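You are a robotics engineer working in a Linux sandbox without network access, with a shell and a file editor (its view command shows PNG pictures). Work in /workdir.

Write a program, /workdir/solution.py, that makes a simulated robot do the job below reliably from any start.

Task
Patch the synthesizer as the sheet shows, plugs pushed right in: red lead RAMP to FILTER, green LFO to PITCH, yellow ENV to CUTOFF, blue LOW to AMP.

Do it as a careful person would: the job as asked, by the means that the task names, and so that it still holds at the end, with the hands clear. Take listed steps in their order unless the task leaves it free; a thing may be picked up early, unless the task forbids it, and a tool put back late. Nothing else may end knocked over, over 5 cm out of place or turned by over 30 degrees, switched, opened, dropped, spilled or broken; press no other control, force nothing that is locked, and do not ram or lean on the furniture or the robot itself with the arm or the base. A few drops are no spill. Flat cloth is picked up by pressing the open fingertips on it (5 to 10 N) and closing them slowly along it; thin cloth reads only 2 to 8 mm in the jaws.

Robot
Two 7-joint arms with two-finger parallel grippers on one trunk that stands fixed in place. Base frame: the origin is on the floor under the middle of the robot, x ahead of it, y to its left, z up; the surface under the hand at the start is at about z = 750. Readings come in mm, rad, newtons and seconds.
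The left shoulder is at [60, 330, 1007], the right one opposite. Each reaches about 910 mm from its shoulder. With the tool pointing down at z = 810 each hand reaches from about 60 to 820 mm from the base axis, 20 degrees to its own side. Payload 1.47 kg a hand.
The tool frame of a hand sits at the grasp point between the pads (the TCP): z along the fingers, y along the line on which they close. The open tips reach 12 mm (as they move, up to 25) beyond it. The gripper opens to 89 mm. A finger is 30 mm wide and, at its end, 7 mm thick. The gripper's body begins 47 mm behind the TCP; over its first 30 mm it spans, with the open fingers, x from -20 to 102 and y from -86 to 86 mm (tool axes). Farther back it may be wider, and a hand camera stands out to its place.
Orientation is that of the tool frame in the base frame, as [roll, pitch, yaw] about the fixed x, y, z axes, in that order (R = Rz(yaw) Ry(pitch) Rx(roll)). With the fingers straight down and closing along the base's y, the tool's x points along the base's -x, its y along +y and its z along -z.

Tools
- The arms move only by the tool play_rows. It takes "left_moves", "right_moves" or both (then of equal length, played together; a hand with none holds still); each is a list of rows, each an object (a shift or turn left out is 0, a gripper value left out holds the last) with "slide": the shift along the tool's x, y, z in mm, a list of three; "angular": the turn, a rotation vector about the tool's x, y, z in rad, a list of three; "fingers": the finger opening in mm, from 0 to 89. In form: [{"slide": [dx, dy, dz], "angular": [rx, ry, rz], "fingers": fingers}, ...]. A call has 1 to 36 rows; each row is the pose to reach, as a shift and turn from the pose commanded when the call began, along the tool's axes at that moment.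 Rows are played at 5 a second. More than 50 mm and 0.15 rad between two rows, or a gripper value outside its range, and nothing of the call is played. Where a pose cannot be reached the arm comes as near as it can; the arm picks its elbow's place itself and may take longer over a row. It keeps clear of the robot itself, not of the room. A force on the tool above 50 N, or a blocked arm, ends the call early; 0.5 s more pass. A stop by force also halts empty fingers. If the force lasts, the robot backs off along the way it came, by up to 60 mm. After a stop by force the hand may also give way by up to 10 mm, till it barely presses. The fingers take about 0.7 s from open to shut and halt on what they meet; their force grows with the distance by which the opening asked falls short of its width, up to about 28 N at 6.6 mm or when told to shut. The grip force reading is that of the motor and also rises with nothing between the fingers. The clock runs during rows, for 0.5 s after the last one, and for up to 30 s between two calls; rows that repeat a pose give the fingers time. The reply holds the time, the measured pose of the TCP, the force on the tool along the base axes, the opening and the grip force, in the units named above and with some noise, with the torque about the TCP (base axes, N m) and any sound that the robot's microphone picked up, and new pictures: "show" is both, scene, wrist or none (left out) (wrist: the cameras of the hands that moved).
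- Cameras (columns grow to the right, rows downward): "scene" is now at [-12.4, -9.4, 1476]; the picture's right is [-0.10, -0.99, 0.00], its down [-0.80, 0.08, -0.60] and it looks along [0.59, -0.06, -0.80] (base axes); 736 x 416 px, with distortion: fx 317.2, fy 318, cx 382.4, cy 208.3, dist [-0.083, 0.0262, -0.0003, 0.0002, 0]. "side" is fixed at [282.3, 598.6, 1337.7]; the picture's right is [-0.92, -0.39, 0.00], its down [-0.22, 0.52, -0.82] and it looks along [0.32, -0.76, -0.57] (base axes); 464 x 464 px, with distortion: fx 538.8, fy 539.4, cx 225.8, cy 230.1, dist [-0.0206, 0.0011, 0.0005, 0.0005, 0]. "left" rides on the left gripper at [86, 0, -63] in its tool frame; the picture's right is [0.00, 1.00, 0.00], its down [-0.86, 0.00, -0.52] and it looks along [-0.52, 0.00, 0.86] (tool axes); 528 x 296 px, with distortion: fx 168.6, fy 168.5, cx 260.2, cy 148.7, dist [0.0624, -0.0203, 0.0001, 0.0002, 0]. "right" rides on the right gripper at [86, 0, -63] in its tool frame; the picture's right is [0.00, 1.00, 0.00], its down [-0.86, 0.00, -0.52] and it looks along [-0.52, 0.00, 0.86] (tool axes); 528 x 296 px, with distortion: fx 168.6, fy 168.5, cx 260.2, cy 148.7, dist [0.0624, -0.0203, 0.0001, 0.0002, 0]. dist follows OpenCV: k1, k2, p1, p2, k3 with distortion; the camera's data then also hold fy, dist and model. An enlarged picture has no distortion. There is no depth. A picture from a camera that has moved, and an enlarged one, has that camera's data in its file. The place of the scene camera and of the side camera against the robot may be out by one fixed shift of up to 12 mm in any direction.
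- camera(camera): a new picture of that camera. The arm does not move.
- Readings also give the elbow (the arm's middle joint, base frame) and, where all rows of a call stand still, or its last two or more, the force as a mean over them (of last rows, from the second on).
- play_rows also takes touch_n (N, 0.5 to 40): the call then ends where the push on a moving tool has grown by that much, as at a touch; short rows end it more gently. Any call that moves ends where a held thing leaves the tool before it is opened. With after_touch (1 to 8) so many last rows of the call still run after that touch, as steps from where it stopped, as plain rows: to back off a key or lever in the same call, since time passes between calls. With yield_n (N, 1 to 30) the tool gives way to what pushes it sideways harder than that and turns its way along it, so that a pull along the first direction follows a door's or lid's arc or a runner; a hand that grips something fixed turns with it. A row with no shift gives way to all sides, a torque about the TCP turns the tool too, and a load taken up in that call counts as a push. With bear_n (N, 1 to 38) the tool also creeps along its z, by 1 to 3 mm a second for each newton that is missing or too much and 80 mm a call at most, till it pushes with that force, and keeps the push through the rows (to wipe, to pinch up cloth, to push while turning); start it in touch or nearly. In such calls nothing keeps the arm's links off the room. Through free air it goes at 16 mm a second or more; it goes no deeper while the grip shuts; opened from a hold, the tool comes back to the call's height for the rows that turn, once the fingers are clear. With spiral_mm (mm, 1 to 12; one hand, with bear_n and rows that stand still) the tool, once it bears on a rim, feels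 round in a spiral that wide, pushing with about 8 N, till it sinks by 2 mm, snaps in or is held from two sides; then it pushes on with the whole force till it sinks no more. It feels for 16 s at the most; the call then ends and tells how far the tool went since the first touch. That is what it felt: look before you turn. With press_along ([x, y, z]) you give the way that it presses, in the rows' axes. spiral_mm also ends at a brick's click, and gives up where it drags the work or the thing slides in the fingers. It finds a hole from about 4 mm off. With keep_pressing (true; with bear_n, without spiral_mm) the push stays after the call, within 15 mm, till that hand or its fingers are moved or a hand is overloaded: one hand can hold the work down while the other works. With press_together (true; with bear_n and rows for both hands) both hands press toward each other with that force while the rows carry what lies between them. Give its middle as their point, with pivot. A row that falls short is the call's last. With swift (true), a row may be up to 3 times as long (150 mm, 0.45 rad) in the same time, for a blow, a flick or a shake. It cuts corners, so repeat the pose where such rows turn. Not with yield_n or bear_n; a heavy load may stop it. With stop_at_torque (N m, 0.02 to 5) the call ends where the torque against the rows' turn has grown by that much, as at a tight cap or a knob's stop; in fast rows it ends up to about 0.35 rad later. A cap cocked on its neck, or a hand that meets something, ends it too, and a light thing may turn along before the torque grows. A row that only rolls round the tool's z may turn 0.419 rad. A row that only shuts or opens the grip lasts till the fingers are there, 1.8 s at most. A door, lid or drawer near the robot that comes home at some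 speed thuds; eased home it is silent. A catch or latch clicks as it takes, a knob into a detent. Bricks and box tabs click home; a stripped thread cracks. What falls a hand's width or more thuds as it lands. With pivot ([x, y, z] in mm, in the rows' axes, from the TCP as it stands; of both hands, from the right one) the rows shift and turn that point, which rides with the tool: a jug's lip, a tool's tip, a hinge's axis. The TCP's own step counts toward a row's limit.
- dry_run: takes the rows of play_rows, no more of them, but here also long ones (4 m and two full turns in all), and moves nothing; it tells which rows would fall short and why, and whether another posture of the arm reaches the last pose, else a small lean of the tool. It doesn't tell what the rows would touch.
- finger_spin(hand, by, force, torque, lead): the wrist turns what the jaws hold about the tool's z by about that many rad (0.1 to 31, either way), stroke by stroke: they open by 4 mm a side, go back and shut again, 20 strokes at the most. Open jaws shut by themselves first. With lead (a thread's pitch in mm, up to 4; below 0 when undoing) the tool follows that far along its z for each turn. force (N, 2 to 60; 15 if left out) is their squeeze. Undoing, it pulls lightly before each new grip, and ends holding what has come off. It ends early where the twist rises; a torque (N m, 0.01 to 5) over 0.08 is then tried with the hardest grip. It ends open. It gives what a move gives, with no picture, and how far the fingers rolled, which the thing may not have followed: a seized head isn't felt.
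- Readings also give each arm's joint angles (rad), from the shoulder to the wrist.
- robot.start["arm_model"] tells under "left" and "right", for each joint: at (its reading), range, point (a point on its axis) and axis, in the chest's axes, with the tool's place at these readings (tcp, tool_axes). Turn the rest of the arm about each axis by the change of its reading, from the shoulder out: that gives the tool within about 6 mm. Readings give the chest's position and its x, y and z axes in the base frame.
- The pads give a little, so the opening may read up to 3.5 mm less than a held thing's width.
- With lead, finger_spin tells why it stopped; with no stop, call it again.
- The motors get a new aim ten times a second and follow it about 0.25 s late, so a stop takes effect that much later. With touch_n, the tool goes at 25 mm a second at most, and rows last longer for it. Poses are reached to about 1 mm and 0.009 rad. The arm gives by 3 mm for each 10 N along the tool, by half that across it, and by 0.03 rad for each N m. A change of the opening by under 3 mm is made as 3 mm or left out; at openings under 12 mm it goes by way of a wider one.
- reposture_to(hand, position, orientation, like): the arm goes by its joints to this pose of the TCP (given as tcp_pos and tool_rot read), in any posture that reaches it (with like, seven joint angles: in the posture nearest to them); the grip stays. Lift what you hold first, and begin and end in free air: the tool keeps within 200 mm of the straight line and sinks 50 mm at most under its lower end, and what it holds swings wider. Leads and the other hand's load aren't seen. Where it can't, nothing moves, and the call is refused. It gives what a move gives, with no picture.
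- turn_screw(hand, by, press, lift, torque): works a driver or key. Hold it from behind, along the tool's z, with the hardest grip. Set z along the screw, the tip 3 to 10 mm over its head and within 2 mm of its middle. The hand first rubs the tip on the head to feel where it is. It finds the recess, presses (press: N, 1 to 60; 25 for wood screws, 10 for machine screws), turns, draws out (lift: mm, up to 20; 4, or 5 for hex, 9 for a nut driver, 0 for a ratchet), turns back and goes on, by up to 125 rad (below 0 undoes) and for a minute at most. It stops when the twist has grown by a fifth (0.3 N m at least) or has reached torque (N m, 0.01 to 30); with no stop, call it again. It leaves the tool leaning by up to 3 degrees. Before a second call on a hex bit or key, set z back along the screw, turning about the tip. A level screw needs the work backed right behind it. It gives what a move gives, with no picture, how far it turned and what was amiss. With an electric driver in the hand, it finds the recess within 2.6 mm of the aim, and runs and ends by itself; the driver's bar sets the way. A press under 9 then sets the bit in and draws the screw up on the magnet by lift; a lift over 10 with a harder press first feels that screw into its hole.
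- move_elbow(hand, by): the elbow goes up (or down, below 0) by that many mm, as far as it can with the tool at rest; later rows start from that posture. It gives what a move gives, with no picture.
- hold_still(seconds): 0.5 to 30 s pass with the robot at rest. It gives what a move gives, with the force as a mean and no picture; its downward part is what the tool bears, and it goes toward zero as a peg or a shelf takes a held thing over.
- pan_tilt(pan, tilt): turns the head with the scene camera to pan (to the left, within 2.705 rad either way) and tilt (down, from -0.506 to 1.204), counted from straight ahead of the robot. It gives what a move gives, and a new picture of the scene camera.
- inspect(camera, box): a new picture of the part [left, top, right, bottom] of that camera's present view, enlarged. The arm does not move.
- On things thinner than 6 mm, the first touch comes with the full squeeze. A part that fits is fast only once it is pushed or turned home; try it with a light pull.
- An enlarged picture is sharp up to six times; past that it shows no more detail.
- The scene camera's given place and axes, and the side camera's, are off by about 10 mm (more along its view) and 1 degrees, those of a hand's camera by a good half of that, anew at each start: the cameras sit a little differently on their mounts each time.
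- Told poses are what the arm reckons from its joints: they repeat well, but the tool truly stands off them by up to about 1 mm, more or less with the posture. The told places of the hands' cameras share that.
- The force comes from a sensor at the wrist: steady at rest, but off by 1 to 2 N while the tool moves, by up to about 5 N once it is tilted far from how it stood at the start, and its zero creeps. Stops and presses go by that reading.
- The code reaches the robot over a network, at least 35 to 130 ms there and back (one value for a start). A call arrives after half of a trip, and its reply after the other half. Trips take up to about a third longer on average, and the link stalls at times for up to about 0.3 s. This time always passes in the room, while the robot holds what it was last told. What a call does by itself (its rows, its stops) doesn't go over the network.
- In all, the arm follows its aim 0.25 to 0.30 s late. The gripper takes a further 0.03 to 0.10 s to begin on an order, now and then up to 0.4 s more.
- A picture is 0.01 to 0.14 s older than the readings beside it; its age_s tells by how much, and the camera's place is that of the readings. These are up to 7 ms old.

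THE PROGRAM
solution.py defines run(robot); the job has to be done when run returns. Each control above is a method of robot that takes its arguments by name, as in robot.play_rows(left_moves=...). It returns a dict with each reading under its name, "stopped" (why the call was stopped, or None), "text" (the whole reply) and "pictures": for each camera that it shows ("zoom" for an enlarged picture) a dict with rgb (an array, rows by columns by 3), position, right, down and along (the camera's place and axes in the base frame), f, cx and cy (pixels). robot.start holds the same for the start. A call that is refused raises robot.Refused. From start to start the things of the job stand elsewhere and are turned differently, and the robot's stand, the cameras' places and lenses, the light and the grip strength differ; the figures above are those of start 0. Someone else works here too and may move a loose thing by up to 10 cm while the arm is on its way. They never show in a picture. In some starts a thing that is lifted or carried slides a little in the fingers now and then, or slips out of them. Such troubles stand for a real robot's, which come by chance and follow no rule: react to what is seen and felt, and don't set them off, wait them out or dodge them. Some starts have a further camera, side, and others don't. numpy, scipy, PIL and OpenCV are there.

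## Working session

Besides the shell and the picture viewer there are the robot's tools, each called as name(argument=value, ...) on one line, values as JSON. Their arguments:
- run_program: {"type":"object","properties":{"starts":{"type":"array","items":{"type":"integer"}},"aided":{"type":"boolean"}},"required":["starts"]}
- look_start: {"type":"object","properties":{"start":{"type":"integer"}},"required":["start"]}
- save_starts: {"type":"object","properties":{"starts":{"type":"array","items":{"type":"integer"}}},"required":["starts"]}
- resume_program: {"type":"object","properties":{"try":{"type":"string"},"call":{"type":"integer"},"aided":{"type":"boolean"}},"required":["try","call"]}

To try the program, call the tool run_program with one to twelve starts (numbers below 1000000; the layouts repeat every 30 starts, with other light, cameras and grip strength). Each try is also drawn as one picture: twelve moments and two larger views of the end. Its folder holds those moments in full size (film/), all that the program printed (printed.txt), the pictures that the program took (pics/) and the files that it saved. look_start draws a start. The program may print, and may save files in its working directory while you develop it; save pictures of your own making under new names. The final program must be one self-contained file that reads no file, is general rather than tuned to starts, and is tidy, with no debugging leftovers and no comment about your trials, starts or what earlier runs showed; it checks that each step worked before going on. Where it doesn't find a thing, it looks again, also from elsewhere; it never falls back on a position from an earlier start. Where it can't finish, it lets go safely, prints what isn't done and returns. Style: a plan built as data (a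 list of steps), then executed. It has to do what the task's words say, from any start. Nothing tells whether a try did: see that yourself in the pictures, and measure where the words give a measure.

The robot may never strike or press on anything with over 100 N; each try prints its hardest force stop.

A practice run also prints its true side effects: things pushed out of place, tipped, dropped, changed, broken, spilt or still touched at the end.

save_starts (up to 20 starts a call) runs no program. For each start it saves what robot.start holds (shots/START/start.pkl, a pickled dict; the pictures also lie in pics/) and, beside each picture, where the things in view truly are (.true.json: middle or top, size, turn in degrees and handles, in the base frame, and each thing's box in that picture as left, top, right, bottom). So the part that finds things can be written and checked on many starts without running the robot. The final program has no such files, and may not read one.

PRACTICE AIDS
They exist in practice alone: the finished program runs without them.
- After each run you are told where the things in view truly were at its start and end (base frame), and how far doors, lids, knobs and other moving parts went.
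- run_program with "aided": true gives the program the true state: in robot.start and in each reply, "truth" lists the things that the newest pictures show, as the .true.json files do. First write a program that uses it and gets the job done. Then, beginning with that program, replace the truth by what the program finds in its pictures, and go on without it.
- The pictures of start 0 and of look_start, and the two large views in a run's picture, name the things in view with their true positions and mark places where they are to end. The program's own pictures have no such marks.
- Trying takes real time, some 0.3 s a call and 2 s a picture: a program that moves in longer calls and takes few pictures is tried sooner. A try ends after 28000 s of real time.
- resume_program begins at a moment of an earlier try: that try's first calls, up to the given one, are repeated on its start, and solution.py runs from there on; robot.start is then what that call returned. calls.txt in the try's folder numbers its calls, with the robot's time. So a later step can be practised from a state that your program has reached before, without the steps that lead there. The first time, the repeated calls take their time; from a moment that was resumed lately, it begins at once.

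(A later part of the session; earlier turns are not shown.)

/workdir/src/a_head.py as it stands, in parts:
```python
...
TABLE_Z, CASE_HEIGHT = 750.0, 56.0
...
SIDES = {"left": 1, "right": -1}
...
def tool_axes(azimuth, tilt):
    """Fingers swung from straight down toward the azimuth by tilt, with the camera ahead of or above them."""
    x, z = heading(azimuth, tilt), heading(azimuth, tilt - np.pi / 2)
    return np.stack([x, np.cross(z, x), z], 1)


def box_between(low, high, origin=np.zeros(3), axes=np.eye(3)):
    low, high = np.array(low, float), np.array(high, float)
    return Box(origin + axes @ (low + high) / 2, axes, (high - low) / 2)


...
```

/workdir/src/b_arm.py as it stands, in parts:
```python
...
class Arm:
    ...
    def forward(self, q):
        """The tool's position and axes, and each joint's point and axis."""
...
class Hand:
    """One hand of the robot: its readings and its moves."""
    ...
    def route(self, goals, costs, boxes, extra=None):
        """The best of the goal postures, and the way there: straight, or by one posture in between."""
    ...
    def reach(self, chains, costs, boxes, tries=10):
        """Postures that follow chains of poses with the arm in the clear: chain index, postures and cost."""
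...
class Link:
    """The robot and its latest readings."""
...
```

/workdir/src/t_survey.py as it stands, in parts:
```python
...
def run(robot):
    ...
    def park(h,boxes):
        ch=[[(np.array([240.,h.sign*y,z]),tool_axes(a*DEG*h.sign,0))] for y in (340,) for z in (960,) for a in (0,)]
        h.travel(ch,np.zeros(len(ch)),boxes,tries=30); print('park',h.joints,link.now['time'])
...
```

```bash
cd /workdir/src; sed -i 's/np.array(\[240.,h.sign\*y,z\])/np.array([340.,h.sign*y,z])/; s/for y in (340,) for z in (960,)/for y in (345,) for z in (1130,)/' t_survey.py; cat a_head.py b_arm.py c_view.py t_survey.py > ../solution.py; cd ..; python3 - <<'E'
import pickle,time,numpy as np
from solution import *
np.set_printoptions(precision=2,suppress=True)
for n in (16,0):
  class R:
    start=pickle.load(open(f'shots/{n}/start.pkl','rb'))
  link=Link(R); 
  for s in SIDES:
    h=Hand(link,s); t=time.time()
    ch=[[(np.array([340.,h.sign*345,1130]),tool_axes(0,0))]]
    b=[box_between((200,-2000,0),(2000,2000,TABLE_Z+120))]
    i,p,c=h.reach(ch,[0],b,30); print(h.route(p[:,0],c,b),h.joints,time.time()-t,len(i), h.arm.forward(p[c.argmin(),0])[2][0,[3,4]].round())
E
```

```text
(np.int64(1), [array([ 0.14, -0.64, -0.12,  2.13, -0.07,  1.65,  0.04])]) [-0.46  0.13 -0.27  1.62  0.04  1.4   2.41] 0.01865839958190918 25 [[ -72.  331. 1274.]
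 [ 264.  343. 1377.]]
(np.int64(7), [array([ 0.43, -0.68, -0.3 ,  2.13, -0.18,  1.67,  0.18])]) [ 1.99 -0.73 -1.53  1.68 -0.73  1.52 -2.61] 0.01561427116394043 25 [[ -72. -331. 1274.]
 [ 264. -343. 1377.]]
(np.int64(23), [array([-0.11, -0.63,  0.04,  2.13,  0.02,  1.65, -0.08])]) [ 0.73 -0.25 -0.07  2.03 -0.02  1.36 -2.47] 0.016851186752319336 25 [[ -71.  323. 1274.]
 [ 264.  341. 1377.]]
(np.int64(17), [array([ 0.07, -0.64, -0.07,  2.13, -0.04,  1.65,  0.  ])]) [ 1.12 -0.47 -0.86  2.08 -0.35  1.39 -2.76] 0.015274524688720703 25 [[ -72. -331. 1274.]
 [ 264. -343. 1377.]]
```

run_program(starts=[3,6,11,14,16,17,18,20,21,27], aided=true)

```text
start 3: the program crashed; ended at 13 s after 6 calls; force stops 0; side effects: none; picture: runs/009_start3/film.png
truly, at the start (base frame, mm): red patch lead middle [575.0, 212.0, 753.0]; red plug middle [445.0, 235.0, 757.0], turned 89.0 degrees; red plug middle [445.0, 193.0, 757.0], turned 89.0 degrees; green patch lead middle [593.0, 127.0, 753.0]; green plug middle [475.0, 151.0, 757.0], turned 72.0 degrees; green plug middle [462.0, 111.0, 757.0], turned 72.0 degrees; yellow patch lead middle [563.0, -115.0, 753.0]; yellow plug middle [444.0, -172.0, 757.0], turned 124.0 degrees; yellow plug middle [467.0, -206.0, 757.0], turned 124.0 degrees; blue patch lead middle [596.0, -297.0, 753.0]; blue plug middle [469.0, -264.0, 757.0], turned 85.0 degrees; blue plug middle [465.0, -306.0, 757.0], turned 85.0 degrees; synthesizer tune knob middle [670.0, 54.0, 814.0], turned to 135.0 degrees (shut 0.0, open 270.0); synthesizer level knob middle [658.0, -113.0, 814.0], turned to 135.0 degrees (shut 0.0, open 270.0); synthesizer decay knob middle [662.0, -58.0, 814.0], turned to 135.0 degrees (shut 0.0, open 270.0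); patch synthesizer middle [608.0, -25.0, 779.0], turned -94.0 degrees
truly, at the end (base frame, mm): red patch lead middle [575.0, 212.0, 753.0]; red plug middle [445.0, 235.0, 757.0], turned 89.0 degrees; red plug middle [445.0, 193.0, 757.0], turned 89.0 degrees; green patch lead middle [593.0, 127.0, 753.0]; green plug middle [475.0, 151.0, 757.0], turned 72.0 degrees; green plug middle [462.0, 111.0, 757.0], turned 72.0 degrees; yellow patch lead middle [563.0, -115.0, 753.0]; yellow plug middle [444.0, -172.0, 757.0], turned 124.0 degrees; yellow plug middle [467.0, -206.0, 757.0], turned 124.0 degrees; blue patch lead middle [596.0, -297.0, 753.0]; blue plug middle [469.0, -264.0, 757.0], turned 85.0 degrees; blue plug middle [465.0, -306.0, 757.0], turned 85.0 degrees
truly, parts that move: synthesizer tune knob turns from 0 (shut) to 270 (open) degrees: 135 at the start, 135 to 135 on the way, 135 at the end; synthesizer level knob turns from 0 (shut) to 270 (open) degrees: 135 at the start, 135 to 135 on the way, 135 at the end; synthesizer decay knob turns from 0 (shut) to 270 (open) degrees: 135 at the start, 135 to 135 on the way, 135 at the end; synthesizer speed knob turns from 0 (shut) to 270 (open) degrees: 135 at the start, 135 to 135 on the way, 135 at the end
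park [-0.093 -0.634  0.023  2.131  0.017  1.648 -0.077] 7.3
park [ 0.136 -0.644 -0.117  2.133 -0.072  1.646  0.037] 12.8
Traceback (most recent call last):
  File "solution.py", line 464, in run
    sy=[t for t in T if t['name']=='patch synthesizer'][0]; yaw=(sy['yaw']+90)*DEG; A=turn(UP*yaw); O=np.array([*sy['centre'][:2],806.])
       ~~~~~~~~~~~~~~~~~~~~~~~~~~~~~~~~~~~~~~~~~~~~~~~~^^^
IndexError: list index out of range

start 6: the program crashed; ended at 12 s after 6 calls; force stops 0; side effects: none; picture: runs/009_start6/film.png
truly, at the start (base frame, mm): red patch lead middle [593.0, 251.0, 753.0]; red plug middle [462.0, 240.0, 757.0], turned 104.0 degrees; red plug middle [473.0, 199.0, 757.0], turned 104.0 degrees; green patch lead middle [694.0, 230.0, 755.0]; green plug middle [561.0, 251.0, 757.0], turned 90.0 degrees; green plug middle [567.0, 207.0, 757.0], turned 88.0 degrees; yellow patch lead middle [758.0, -165.0, 760.0]; yellow plug middle [662.0, -151.0, 757.0], turned 77.0 degrees; yellow plug middle [652.0, -193.0, 757.0], turned 77.0 degrees; blue patch lead middle [669.0, -241.0, 753.0]; blue plug middle [539.0, -265.0, 757.0], turned 109.0 degrees; blue plug middle [553.0, -305.0, 757.0], turned 109.0 degrees; synthesizer level knob middle [662.0, -75.0, 814.0], turned to 135.0 degrees (shut 0.0, open 270.0); synthesizer decay knob middle [664.0, -19.0, 814.0], turned to 135.0 degrees (shut 0.0, open 270.0); patch synthesizer middle [608.0, 10.0, 779.0], turned -91.0 degrees; synthesizer speed knob middle [665.0, 37.0, 814.0], turned to 135.0 degrees (shut 0.0, open 270.0)
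truly, at the end (base frame, mm): red patch lead middle [593.0, 251.0, 753.0]; red plug middle [462.0, 240.0, 757.0], turned 104.0 degrees; red plug middle [473.0, 199.0, 757.0], turned 104.0 degrees; green patch lead middle [694.0, 230.0, 755.0]; green plug middle [561.0, 251.0, 757.0], turned 90.0 degrees; green plug middle [567.0, 207.0, 757.0], turned 88.0 degrees; yellow patch lead middle [758.0, -165.0, 760.0]; yellow plug middle [662.0, -151.0, 757.0], turned 77.0 degrees; yellow plug middle [652.0, -193.0, 757.0], turned 77.0 degrees; blue patch lead middle [669.0, -241.0, 753.0]; blue plug middle [539.0, -265.0, 757.0], turned 109.0 degrees; blue plug middle [553.0, -305.0, 757.0], turned 109.0 degrees
truly, parts that move: synthesizer level knob turns from 0 (shut) to 270 (open) degrees: 135 at the start, 135 to 135 on the way, 135 at the end; synthesizer decay knob turns from 0 (shut) to 270 (open) degrees: 135 at the start, 135 to 135 on the way, 135 at the end; synthesizer speed knob turns from 0 (shut) to 270 (open) degrees: 135 at the start, 135 to 135 on the way, 135 at the end
park [ 0.264 -0.653 -0.195  2.129 -0.117  1.655  0.094] 6.8
park [ 0.131 -0.644 -0.117  2.133 -0.068  1.644  0.035] 12.3
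Traceback (most recent call last):
  File "solution.py", line 464, in run
    sy=[t for t in T if t['name']=='patch synthesizer'][0]; yaw=(sy['yaw']+90)*DEG; A=turn(UP*yaw); O=np.array([*sy['centre'][:2],806.])
       ~~~~~~~~~~~~~~~~~~~~~~~~~~~~~~~~~~~~~~~~~~~~~~~~^^^
IndexError: list index out of range

start 11: the program crashed; ended at 12 s after 6 calls; force stops 0; side effects: none; picture: runs/009_start11/film.png
truly, at the start (base frame, mm): red patch lead middle [712.0, 278.0, 753.0]; red plug middle [582.0, 259.0, 757.0], turned 107.0 degrees; red plug middle [595.0, 219.0, 757.0], turned 107.0 degrees; green patch lead middle [799.0, 139.0, 753.0]; green plug middle [671.0, 171.0, 757.0], turned 85.0 degrees; green plug middle [668.0, 129.0, 757.0], turned 85.0 degrees; yellow patch lead middle [685.0, -209.0, 754.0]; yellow plug middle [555.0, -191.0, 757.0], turned 92.0 degrees; yellow plug middle [554.0, -221.0, 757.0], turned 88.0 degrees; blue patch lead middle [705.0, -251.0, 754.0]; blue plug middle [577.0, -280.0, 757.0], turned 108.0 degrees; blue plug middle [593.0, -319.0, 757.0], turned 113.0 degrees; synthesizer tune knob middle [687.0, 46.0, 814.0], turned to 135.0 degrees (shut 0.0, open 270.0); synthesizer level knob middle [678.0, -122.0, 814.0], turned to 135.0 degrees (shut 0.0, open 270.0); synthesizer speed knob middle [684.0, -10.0, 814.0], turned to 135.0 degrees (shut 0.0, open 270.0); patch synthesizer middle [626.0, -35.0, 779.0], turned -93.0 degrees
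truly, at the end (base frame, mm): red patch lead middle [712.0, 278.0, 753.0]; red plug middle [582.0, 259.0, 757.0], turned 107.0 degrees; red plug middle [595.0, 219.0, 757.0], turned 107.0 degrees; green patch lead middle [799.0, 139.0, 753.0]; green plug middle [671.0, 171.0, 757.0], turned 85.0 degrees; green plug middle [668.0, 129.0, 757.0], turned 85.0 degrees; yellow patch lead middle [685.0, -209.0, 754.0]; yellow plug middle [555.0, -191.0, 757.0], turned 92.0 degrees; yellow plug middle [554.0, -221.0, 757.0], turned 88.0 degrees; blue patch lead middle [705.0, -251.0, 754.0]; blue plug middle [577.0, -280.0, 757.0], turned 108.0 degrees; blue plug middle [593.0, -319.0, 757.0], turned 113.0 degrees
truly, parts that move: synthesizer tune knob turns from 0 (shut) to 270 (open) degrees: 135 at the start, 135 to 135 on the way, 135 at the end; synthesizer level knob turns from 0 (shut) to 270 (open) degrees: 135 at the start, 135 to 135 on the way, 135 at the end; synthesizer speed knob turns from 0 (shut) to 270 (open) degrees: 135 at the start, 135 to 135 on the way, 135 at the end; synthesizer decay knob turns from 0 (shut) to 270 (open) degrees: 135 at the start, 135 to 135 on the way, 135 at the end
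park [ 0.007 -0.637 -0.038  2.135 -0.023  1.642 -0.024] 6.6
park [ 0.131 -0.642 -0.117  2.131 -0.068  1.649  0.037] 11.9
Traceback (most recent call last):
  File "solution.py", line 464, in run
    sy=[t for t in T if t['name']=='patch synthesizer'][0]; yaw=(sy['yaw']+90)*DEG; A=turn(UP*yaw); O=np.array([*sy['centre'][:2],806.])
       ~~~~~~~~~~~~~~~~~~~~~~~~~~~~~~~~~~~~~~~~~~~~~~~~^^^
IndexError: list index out of range

start 14: the program crashed; ended at 12 s after 6 calls; force stops 0; side effects: none; picture: runs/009_start14/film.png
truly, at the start (base frame, mm): red patch lead middle [707.0, 242.0, 754.0]; red plug middle [598.0, 317.0, 757.0], turned 64.0 degrees; red plug middle [580.0, 279.0, 757.0], turned 65.0 degrees; green patch lead middle [736.0, 203.0, 754.0]; green plug middle [608.0, 229.0, 757.0], turned 87.0 degrees; green plug middle [605.0, 188.0, 757.0], turned 87.0 degrees; yellow patch lead middle [557.0, -127.0, 755.0]; yellow plug middle [454.0, -62.0, 757.0], turned 111.0 degrees; yellow plug middle [469.0, -101.0, 757.0], turned 111.0 degrees; blue patch lead middle [596.0, -183.0, 753.0]; blue plug middle [465.0, -196.0, 757.0], turned 105.0 degrees; blue plug middle [476.0, -236.0, 757.0], turned 105.0 degrees; synthesizer level knob middle [670.0, -55.0, 814.0], turned to 135.0 degrees (shut 0.0, open 270.0); synthesizer decay knob middle [669.0, 1.0, 814.0], turned to 135.0 degrees (shut 0.0, open 270.0); patch synthesizer middle [613.0, 28.0, 779.0], turned -89.0 degrees; synthesizer speed knob middle [668.0, 57.0, 814.0], turned to 135.0 degrees (shut 0.0, open 270.0)
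truly, at the end (base frame, mm): red patch lead middle [707.0, 242.0, 754.0]; red plug middle [598.0, 317.0, 757.0], turned 64.0 degrees; red plug middle [580.0, 279.0, 757.0], turned 65.0 degrees; green patch lead middle [736.0, 203.0, 754.0]; green plug middle [608.0, 229.0, 757.0], turned 87.0 degrees; green plug middle [605.0, 188.0, 757.0], turned 87.0 degrees; yellow patch lead middle [557.0, -127.0, 755.0]; yellow plug middle [454.0, -62.0, 757.0], turned 111.0 degrees; yellow plug middle [469.0, -101.0, 757.0], turned 111.0 degrees; blue patch lead middle [596.0, -183.0, 753.0]; blue plug middle [465.0, -196.0, 757.0], turned 105.0 degrees; blue plug middle [476.0, -236.0, 757.0], turned 105.0 degrees
truly, parts that move: synthesizer level knob turns from 0 (shut) to 270 (open) degrees: 135 at the start, 135 to 135 on the way, 135 at the end; synthesizer decay knob turns from 0 (shut) to 270 (open) degrees: 135 at the start, 135 to 135 on the way, 135 at the end; synthesizer speed knob turns from 0 (shut) to 270 (open) degrees: 135 at the start, 135 to 135 on the way, 135 at the end
park [ 5.600e-02 -6.370e-01 -6.600e-02  2.131e+00 -4.200e-02  1.648e+00
 -2.000e-03] 6.5
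park [-0.089 -0.635  0.023  2.131  0.016  1.648 -0.068] 12.0
Traceback (most recent call last):
  File "solution.py", line 464, in run
    sy=[t for t in T if t['name']=='patch synthesizer'][0]; yaw=(sy['yaw']+90)*DEG; A=turn(UP*yaw); O=np.array([*sy['centre'][:2],806.])
       ~~~~~~~~~~~~~~~~~~~~~~~~~~~~~~~~~~~~~~~~~~~~~~~~^^^
IndexError: list index out of range

start 16: the program crashed; ended at 12 s after 6 calls; force stops 0; side effects: none; picture: runs/009_start16/film.png
truly, at the start (base frame, mm): red patch lead middle [824.0, 201.0, 753.0]; red plug middle [736.0, 299.0, 757.0], turned 52.0 degrees; red plug middle [710.0, 266.0, 757.0], turned 52.0 degrees; green patch lead middle [775.0, 126.0, 753.0]; green plug middle [657.0, 184.0, 757.0], turned 73.0 degrees; green plug middle [644.0, 144.0, 757.0], turned 73.0 degrees; yellow patch lead middle [757.0, -214.0, 753.0]; yellow plug middle [626.0, -199.0, 757.0], turned 93.0 degrees; yellow plug middle [628.0, -241.0, 757.0], turned 94.0 degrees; blue patch lead middle [611.0, -258.0, 753.0]; blue plug middle [481.0, -275.0, 757.0], turned 107.0 degrees; blue plug middle [493.0, -315.0, 757.0], turned 107.0 degrees; synthesizer level knob middle [699.0, -103.0, 814.0], turned to 135.0 degrees (shut 0.0, open 270.0); synthesizer decay knob middle [691.0, -48.0, 814.0], turned to 135.0 degrees (shut 0.0, open 270.0); patch synthesizer middle [632.0, -28.0, 779.0], turned -82.0 degrees; synthesizer speed knob middle [683.0, 8.0, 814.0], turned to 135.0 degrees (shut 0.0, open 270.0)
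truly, at the end (base frame, mm): red patch lead middle [824.0, 201.0, 753.0]; red plug middle [736.0, 299.0, 757.0], turned 52.0 degrees; red plug middle [710.0, 266.0, 757.0], turned 52.0 degrees; green patch lead middle [775.0, 126.0, 753.0]; green plug middle [657.0, 184.0, 757.0], turned 73.0 degrees; green plug middle [644.0, 144.0, 757.0], turned 73.0 degrees; yellow patch lead middle [757.0, -214.0, 753.0]; yellow plug middle [626.0, -199.0, 757.0], turned 93.0 degrees; yellow plug middle [628.0, -241.0, 757.0], turned 94.0 degrees; blue patch lead middle [611.0, -258.0, 753.0]; blue plug middle [481.0, -275.0, 757.0], turned 107.0 degrees; blue plug middle [493.0, -315.0, 757.0], turned 107.0 degrees
truly, parts that move: synthesizer level knob turns from 0 (shut) to 270 (open) degrees: 135 at the start, 135 to 135 on the way, 135 at the end; synthesizer decay knob turns from 0 (shut) to 270 (open) degrees: 135 at the start, 135 to 135 on the way, 135 at the end; synthesizer speed knob turns from 0 (shut) to 270 (open) degrees: 135 at the start, 135 to 135 on the way, 135 at the end
park [ 0.136 -0.644 -0.115  2.133 -0.072  1.646  0.035] 6.5
park [ 0.417 -0.677 -0.288  2.128 -0.18   1.667  0.176] 12.2
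Traceback (most recent call last):
  File "solution.py", line 464, in run
    sy=[t for t in T if t['name']=='patch synthesizer'][0]; yaw=(sy['yaw']+90)*DEG; A=turn(UP*yaw); O=np.array([*sy['centre'][:2],806.])
       ~~~~~~~~~~~~~~~~~~~~~~~~~~~~~~~~~~~~~~~~~~~~~~~~^^^
IndexError: list index out of range

start 17: the program crashed; ended at 12 s after 6 calls; force stops 0; side effects: none; picture: runs/009_start17/film.png
truly, at the start (base frame, mm): red patch lead middle [621.0, 180.0, 753.0]; red plug middle [490.0, 178.0, 757.0], turned 100.0 degrees; red plug middle [497.0, 137.0, 757.0], turned 100.0 degrees; green patch lead middle [649.0, 30.0, 753.0]; green plug middle [517.0, 39.0, 758.0], turned 96.0 degrees; green plug middle [522.0, -3.0, 758.0], turned 95.0 degrees; yellow patch lead middle [594.0, -134.0, 801.0]; yellow plug middle [492.0, -164.0, 757.0], turned 106.0 degrees; yellow plug middle [504.0, -205.0, 757.0], turned 106.0 degrees; blue patch lead middle [709.0, -273.0, 753.0]; blue plug middle [590.0, -329.0, 757.0], turned 125.0 degrees; blue plug middle [614.0, -364.0, 757.0], turned 125.0 degrees; synthesizer tune knob middle [738.0, 9.0, 814.0], turned to 135.0 degrees (shut 0.0, open 270.0); patch synthesizer middle [684.0, -76.0, 779.0], turned -89.0 degrees; synthesizer speed knob middle [739.0, -47.0, 814.0], turned to 135.0 degrees (shut 0.0, open 270.0); synthesizer level knob middle [741.0, -159.0, 814.0], turned to 135.0 degrees (shut 0.0, open 270.0)
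truly, at the end (base frame, mm): red patch lead middle [621.0, 180.0, 753.0]; red plug middle [490.0, 178.0, 757.0], turned 100.0 degrees; red plug middle [497.0, 137.0, 757.0], turned 100.0 degrees; green patch lead middle [649.0, 30.0, 753.0]; green plug middle [517.0, 39.0, 758.0], turned 96.0 degrees; green plug middle [522.0, -3.0, 758.0], turned 95.0 degrees; yellow patch lead middle [594.0, -134.0, 801.0]; yellow plug middle [492.0, -164.0, 757.0], turned 106.0 degrees; yellow plug middle [504.0, -205.0, 757.0], turned 106.0 degrees; blue patch lead middle [709.0, -273.0, 753.0]; blue plug middle [590.0, -329.0, 757.0], turned 125.0 degrees; blue plug middle [614.0, -364.0, 757.0], turned 125.0 degrees
truly, parts that move: synthesizer tune knob turns from 0 (shut) to 270 (open) degrees: 135 at the start, 135 to 135 on the way, 135 at the end; synthesizer speed knob turns from 0 (shut) to 270 (open) degrees: 135 at the start, 135 to 135 on the way, 135 at the end; synthesizer level knob turns from 0 (shut) to 270 (open) degrees: 135 at the start, 135 to 135 on the way, 135 at the end; synthesizer decay knob turns from 0 (shut) to 270 (open) degrees: 135 at the start, 135 to 135 on the way, 135 at the end
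park [-0.005 -0.637 -0.031  2.133 -0.019  1.644 -0.028] 6.6
park [ 0.138 -0.642 -0.119  2.131 -0.07   1.648  0.038] 11.9
Traceback (most recent call last):
  File "solution.py", line 464, in run
    sy=[t for t in T if t['name']=='patch synthesizer'][0]; yaw=(sy['yaw']+90)*DEG; A=turn(UP*yaw); O=np.array([*sy['centre'][:2],806.])
       ~~~~~~~~~~~~~~~~~~~~~~~~~~~~~~~~~~~~~~~~~~~~~~~~^^^
IndexError: list index out of range

start 18: the program crashed; ended at 12 s after 6 calls; force stops 0; side effects: none; picture: runs/009_start18/film.png
truly, at the start (base frame, mm): red patch lead middle [569.0, 178.0, 753.0]; red plug middle [458.0, 250.0, 757.0], turned 66.0 degrees; red plug middle [441.0, 212.0, 757.0], turned 66.0 degrees; green patch lead middle [553.0, 179.0, 756.0]; green plug middle [466.0, 153.0, 757.0], turned 70.0 degrees; green plug middle [452.0, 113.0, 757.0], turned 70.0 degrees; yellow patch lead middle [767.0, -136.0, 773.0]; yellow plug middle [678.0, -155.0, 757.0], turned 103.0 degrees; yellow plug middle [687.0, -195.0, 757.0], turned 103.0 degrees; blue patch lead middle [735.0, -262.0, 753.0]; blue plug middle [612.0, -276.0, 757.0], turned 102.0 degrees; blue plug middle [621.0, -317.0, 757.0], turned 102.0 degrees; synthesizer tune knob middle [666.0, 96.0, 814.0], turned to 135.0 degrees (shut 0.0, open 270.0); synthesizer level knob middle [661.0, -72.0, 814.0], turned to 135.0 degrees (shut 0.0, open 270.0); patch synthesizer middle [608.0, 13.0, 779.0], turned -92.0 degrees; synthesizer speed knob middle [665.0, 40.0, 814.0], turned to 135.0 degrees (shut 0.0, open 270.0)
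truly, at the end (base frame, mm): red patch lead middle [569.0, 178.0, 753.0]; red plug middle [458.0, 250.0, 757.0], turned 66.0 degrees; red plug middle [441.0, 212.0, 757.0], turned 66.0 degrees; green patch lead middle [553.0, 179.0, 756.0]; green plug middle [466.0, 153.0, 757.0], turned 70.0 degrees; green plug middle [452.0, 113.0, 757.0], turned 70.0 degrees; yellow patch lead middle [767.0, -136.0, 773.0]; yellow plug middle [678.0, -155.0, 757.0], turned 103.0 degrees; yellow plug middle [687.0, -195.0, 757.0], turned 103.0 degrees; blue patch lead middle [735.0, -262.0, 753.0]; blue plug middle [612.0, -276.0, 757.0], turned 102.0 degrees; blue plug middle [621.0, -317.0, 757.0], turned 102.0 degrees
truly, parts that move: synthesizer tune knob turns from 0 (shut) to 270 (open) degrees: 135 at the start, 135 to 135 on the way, 135 at the end; synthesizer level knob turns from 0 (shut) to 270 (open) degrees: 135 at the start, 135 to 135 on the way, 135 at the end; synthesizer speed knob turns from 0 (shut) to 270 (open) degrees: 135 at the start, 135 to 135 on the way, 135 at the end; synthesizer decay knob turns from 0 (shut) to 270 (open) degrees: 135 at the start, 135 to 135 on the way, 135 at the end
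park [ 0.07  -0.639 -0.08   2.131 -0.044  1.646  0.003] 6.4
park [ 0.01  -0.637 -0.04   2.131 -0.021  1.646 -0.024] 11.7
Traceback (most recent call last):
  File "solution.py", line 464, in run
    sy=[t for t in T if t['name']=='patch synthesizer'][0]; yaw=(sy['yaw']+90)*DEG; A=turn(UP*yaw); O=np.array([*sy['centre'][:2],806.])
       ~~~~~~~~~~~~~~~~~~~~~~~~~~~~~~~~~~~~~~~~~~~~~~~~^^^
IndexError: list index out of range

start 20: the program crashed; ended at 12 s after 6 calls; force stops 0; side effects: none; picture: runs/009_start20/film.png
truly, at the start (base frame, mm): red patch lead middle [707.0, 194.0, 753.0]; red plug middle [605.0, 278.0, 757.0], turned 60.0 degrees; red plug middle [584.0, 242.0, 757.0], turned 60.0 degrees; green patch lead middle [596.0, 143.0, 753.0]; green plug middle [468.0, 173.0, 757.0], turned 86.0 degrees; green plug middle [465.0, 131.0, 757.0], turned 86.0 degrees; yellow patch lead middle [664.0, -216.0, 753.0]; yellow plug middle [536.0, -197.0, 757.0], turned 90.0 degrees; yellow plug middle [536.0, -239.0, 757.0], turned 90.0 degrees; blue patch lead middle [502.0, -273.0, 753.0]; blue plug middle [391.0, -204.0, 757.0], turned 67.0 degrees; blue plug middle [374.0, -242.0, 757.0], turned 67.0 degrees; synthesizer level knob middle [587.0, -126.0, 814.0], turned to 135.0 degrees (shut 0.0, open 270.0); synthesizer decay knob middle [587.0, -70.0, 814.0], turned to 135.0 degrees (shut 0.0, open 270.0); synthesizer tune knob middle [589.0, 42.0, 814.0], turned to 135.0 degrees (shut 0.0, open 270.0); patch synthesizer middle [532.0, -41.0, 779.0], turned -91.0 degrees
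truly, at the end (base frame, mm): red patch lead middle [707.0, 194.0, 753.0]; red plug middle [605.0, 278.0, 757.0], turned 60.0 degrees; red plug middle [584.0, 242.0, 757.0], turned 60.0 degrees; green patch lead middle [596.0, 143.0, 753.0]; green plug middle [468.0, 173.0, 757.0], turned 86.0 degrees; green plug middle [465.0, 131.0, 757.0], turned 86.0 degrees; yellow patch lead middle [664.0, -216.0, 753.0]; yellow plug middle [536.0, -197.0, 757.0], turned 90.0 degrees; yellow plug middle [536.0, -239.0, 757.0], turned 90.0 degrees; blue patch lead middle [502.0, -273.0, 753.0]; blue plug middle [391.0, -204.0, 757.0], turned 67.0 degrees; blue plug middle [374.0, -242.0, 757.0], turned 67.0 degrees
truly, parts that move: synthesizer level knob turns from 0 (shut) to 270 (open) degrees: 135 at the start, 135 to 135 on the way, 135 at the end; synthesizer decay knob turns from 0 (shut) to 270 (open) degrees: 135 at the start, 135 to 135 on the way, 135 at the end; synthesizer tune knob turns from 0 (shut) to 270 (open) degrees: 135 at the start, 135 to 135 on the way, 135 at the end; synthesizer speed knob turns from 0 (shut) to 270 (open) degrees: 135 at the start, 135 to 135 on the way, 135 at the end
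park [-0.108 -0.635  0.033  2.131  0.019  1.646 -0.082] 6.5
park [ 0.143 -0.642 -0.122  2.131 -0.073  1.648  0.044] 11.8
Traceback (most recent call last):
  File "solution.py", line 464, in run
    sy=[t for t in T if t['name']=='patch synthesizer'][0]; yaw=(sy['yaw']+90)*DEG; A=turn(UP*yaw); O=np.array([*sy['centre'][:2],806.])
       ~~~~~~~~~~~~~~~~~~~~~~~~~~~~~~~~~~~~~~~~~~~~~~~~^^^
IndexError: list index out of range

start 21: the program crashed; ended at 12 s after 6 calls; force stops 0; side effects: none; picture: runs/009_start21/film.png
truly, at the start (base frame, mm): red patch lead middle [810.0, 238.0, 753.0]; red plug middle [699.0, 308.0, 757.0], turned 67.0 degrees; red plug middle [682.0, 270.0, 757.0], turned 67.0 degrees; green patch lead middle [619.0, 233.0, 753.0]; green plug middle [498.0, 209.0, 757.0], turned 111.0 degrees; green plug middle [514.0, 171.0, 757.0], turned 111.0 degrees; yellow patch lead middle [634.0, -160.0, 753.0]; yellow plug middle [511.0, -114.0, 757.0], turned 79.0 degrees; yellow plug middle [503.0, -155.0, 757.0], turned 79.0 degrees; blue patch lead middle [812.0, -193.0, 756.0]; blue plug middle [740.0, -209.0, 757.0], turned 97.0 degrees; blue plug middle [746.0, -251.0, 757.0], turned 97.0 degrees; synthesizer tune knob middle [708.0, 104.0, 814.0], turned to 135.0 degrees (shut 0.0, open 270.0); patch synthesizer middle [652.0, 20.0, 779.0], turned -90.0 degrees; synthesizer speed knob middle [708.0, 48.0, 814.0], turned to 135.0 degrees (shut 0.0, open 270.0); synthesizer decay knob middle [708.0, -8.0, 814.0], turned to 135.0 degrees (shut 0.0, open 270.0)
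truly, at the end (base frame, mm): red patch lead middle [810.0, 238.0, 753.0]; red plug middle [699.0, 308.0, 757.0], turned 67.0 degrees; red plug middle [682.0, 270.0, 757.0], turned 67.0 degrees; green patch lead middle [619.0, 233.0, 753.0]; green plug middle [498.0, 209.0, 757.0], turned 111.0 degrees; green plug middle [514.0, 171.0, 757.0], turned 111.0 degrees; yellow patch lead middle [634.0, -160.0, 753.0]; yellow plug middle [511.0, -114.0, 757.0], turned 79.0 degrees; yellow plug middle [503.0, -155.0, 757.0], turned 79.0 degrees; blue patch lead middle [812.0, -193.0, 756.0]; blue plug middle [740.0, -209.0, 757.0], turned 97.0 degrees; blue plug middle [746.0, -251.0, 757.0], turned 97.0 degrees
truly, parts that move: synthesizer tune knob turns from 0 (shut) to 270 (open) degrees: 135 at the start, 135 to 135 on the way, 135 at the end; synthesizer speed knob turns from 0 (shut) to 270 (open) degrees: 135 at the start, 135 to 135 on the way, 135 at the end; synthesizer decay knob turns from 0 (shut) to 270 (open) degrees: 135 at the start, 135 to 135 on the way, 135 at the end; synthesizer level knob turns from 0 (shut) to 270 (open) degrees: 135 at the start, 135 to 135 on the way, 135 at the end
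park [-0.113 -0.634  0.037  2.131  0.023  1.646 -0.084] 6.7
park [ 0.129 -0.642 -0.113  2.131 -0.07   1.648  0.037] 12.2
Traceback (most recent call last):
  File "solution.py", line 464, in run
    sy=[t for t in T if t['name']=='patch synthesizer'][0]; yaw=(sy['yaw']+90)*DEG; A=turn(UP*yaw); O=np.array([*sy['centre'][:2],806.])
       ~~~~~~~~~~~~~~~~~~~~~~~~~~~~~~~~~~~~~~~~~~~~~~~~^^^
IndexError: list index out of range

start 27: the program crashed; ended at 12 s after 6 calls; force stops 0; side effects: none; picture: runs/009_start27/film.png
truly, at the start (base frame, mm): red patch lead middle [494.0, 162.0, 753.0]; red plug middle [379.0, 97.0, 757.0], turned 129.0 degrees; red plug middle [406.0, 64.0, 757.0], turned 129.0 degrees; green patch lead middle [674.0, 151.0, 753.0]; green plug middle [542.0, 149.0, 757.0], turned 100.0 degrees; green plug middle [549.0, 108.0, 757.0], turned 100.0 degrees; yellow patch lead middle [618.0, -268.0, 753.0]; yellow plug middle [488.0, -244.0, 757.0], turned 89.0 degrees; yellow plug middle [487.0, -286.0, 757.0], turned 89.0 degrees; blue patch lead middle [538.0, -327.0, 753.0]; blue plug middle [406.0, -353.0, 757.0], turned 123.0 degrees; blue plug middle [429.0, -389.0, 757.0], turned 123.0 degrees; synthesizer level knob middle [628.0, -153.0, 814.0], turned to 135.0 degrees (shut 0.0, open 270.0); synthesizer decay knob middle [620.0, -98.0, 814.0], turned to 135.0 degrees (shut 0.0, open 270.0); patch synthesizer middle [561.0, -78.0, 779.0], turned -82.0 degrees; synthesizer speed knob middle [612.0, -42.0, 814.0], turned to 135.0 degrees (shut 0.0, open 270.0)
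truly, at the end (base frame, mm): red patch lead middle [494.0, 162.0, 753.0]; red plug middle [379.0, 97.0, 757.0], turned 129.0 degrees; red plug middle [406.0, 64.0, 757.0], turned 129.0 degrees; green patch lead middle [674.0, 151.0, 753.0]; green plug middle [542.0, 149.0, 757.0], turned 100.0 degrees; green plug middle [549.0, 108.0, 757.0], turned 100.0 degrees; yellow patch lead middle [618.0, -268.0, 753.0]; yellow plug middle [488.0, -244.0, 757.0], turned 89.0 degrees; yellow plug middle [487.0, -286.0, 757.0], turned 89.0 degrees; blue patch lead middle [538.0, -327.0, 753.0]; blue plug middle [406.0, -353.0, 757.0], turned 123.0 degrees; blue plug middle [429.0, -389.0, 757.0], turned 123.0 degrees
truly, parts that move: synthesizer level knob turns from 0 (shut) to 270 (open) degrees: 135 at the start, 135 to 135 on the way, 135 at the end; synthesizer decay knob turns from 0 (shut) to 270 (open) degrees: 135 at the start, 135 to 135 on the way, 135 at the end; synthesizer speed knob turns from 0 (shut) to 270 (open) degrees: 135 at the start, 135 to 135 on the way, 135 at the end
park [ 0.058 -0.637 -0.07   2.131 -0.04   1.648 -0.003] 6.3
park [ 0.136 -0.639 -0.119  2.128 -0.07   1.651  0.035] 11.6
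Traceback (most recent call last):
  File "solution.py", line 464, in run
    sy=[t for t in T if t['name']=='patch synthesizer'][0]; yaw=(sy['yaw']+90)*DEG; A=turn(UP*yaw); O=np.array([*sy['centre'][:2],806.])
       ~~~~~~~~~~~~~~~~~~~~~~~~~~~~~~~~~~~~~~~~~~~~~~~~^^^
IndexError: list index out of range
```

```bash
cd /workdir; ls runs/009_start3/pics; python3 - <<'E'
import cv2,numpy as np,glob
ims=[]
for n in [3,6,14,16,17,18,21,27]:
    im=cv2.imread(glob.glob(f'runs/009_start{n}/pics/*zoom.png')[0]); cv2.putText(im,str(n),(5,20),0,.7,(0,255,255),2); ims.append(im)
cv2.imwrite('tmp/m.png',np.vstack([np.hstack(ims[i:i+2]) for i in range(0,8,2)]))
E
```

```text
000_left.json
000_left.png
000_right.json
000_right.png
000_scene.json
000_scene.png
000_side.json
000_side.png
001_scene.json
001_scene.png
008_zoom.json
008_zoom.png
```

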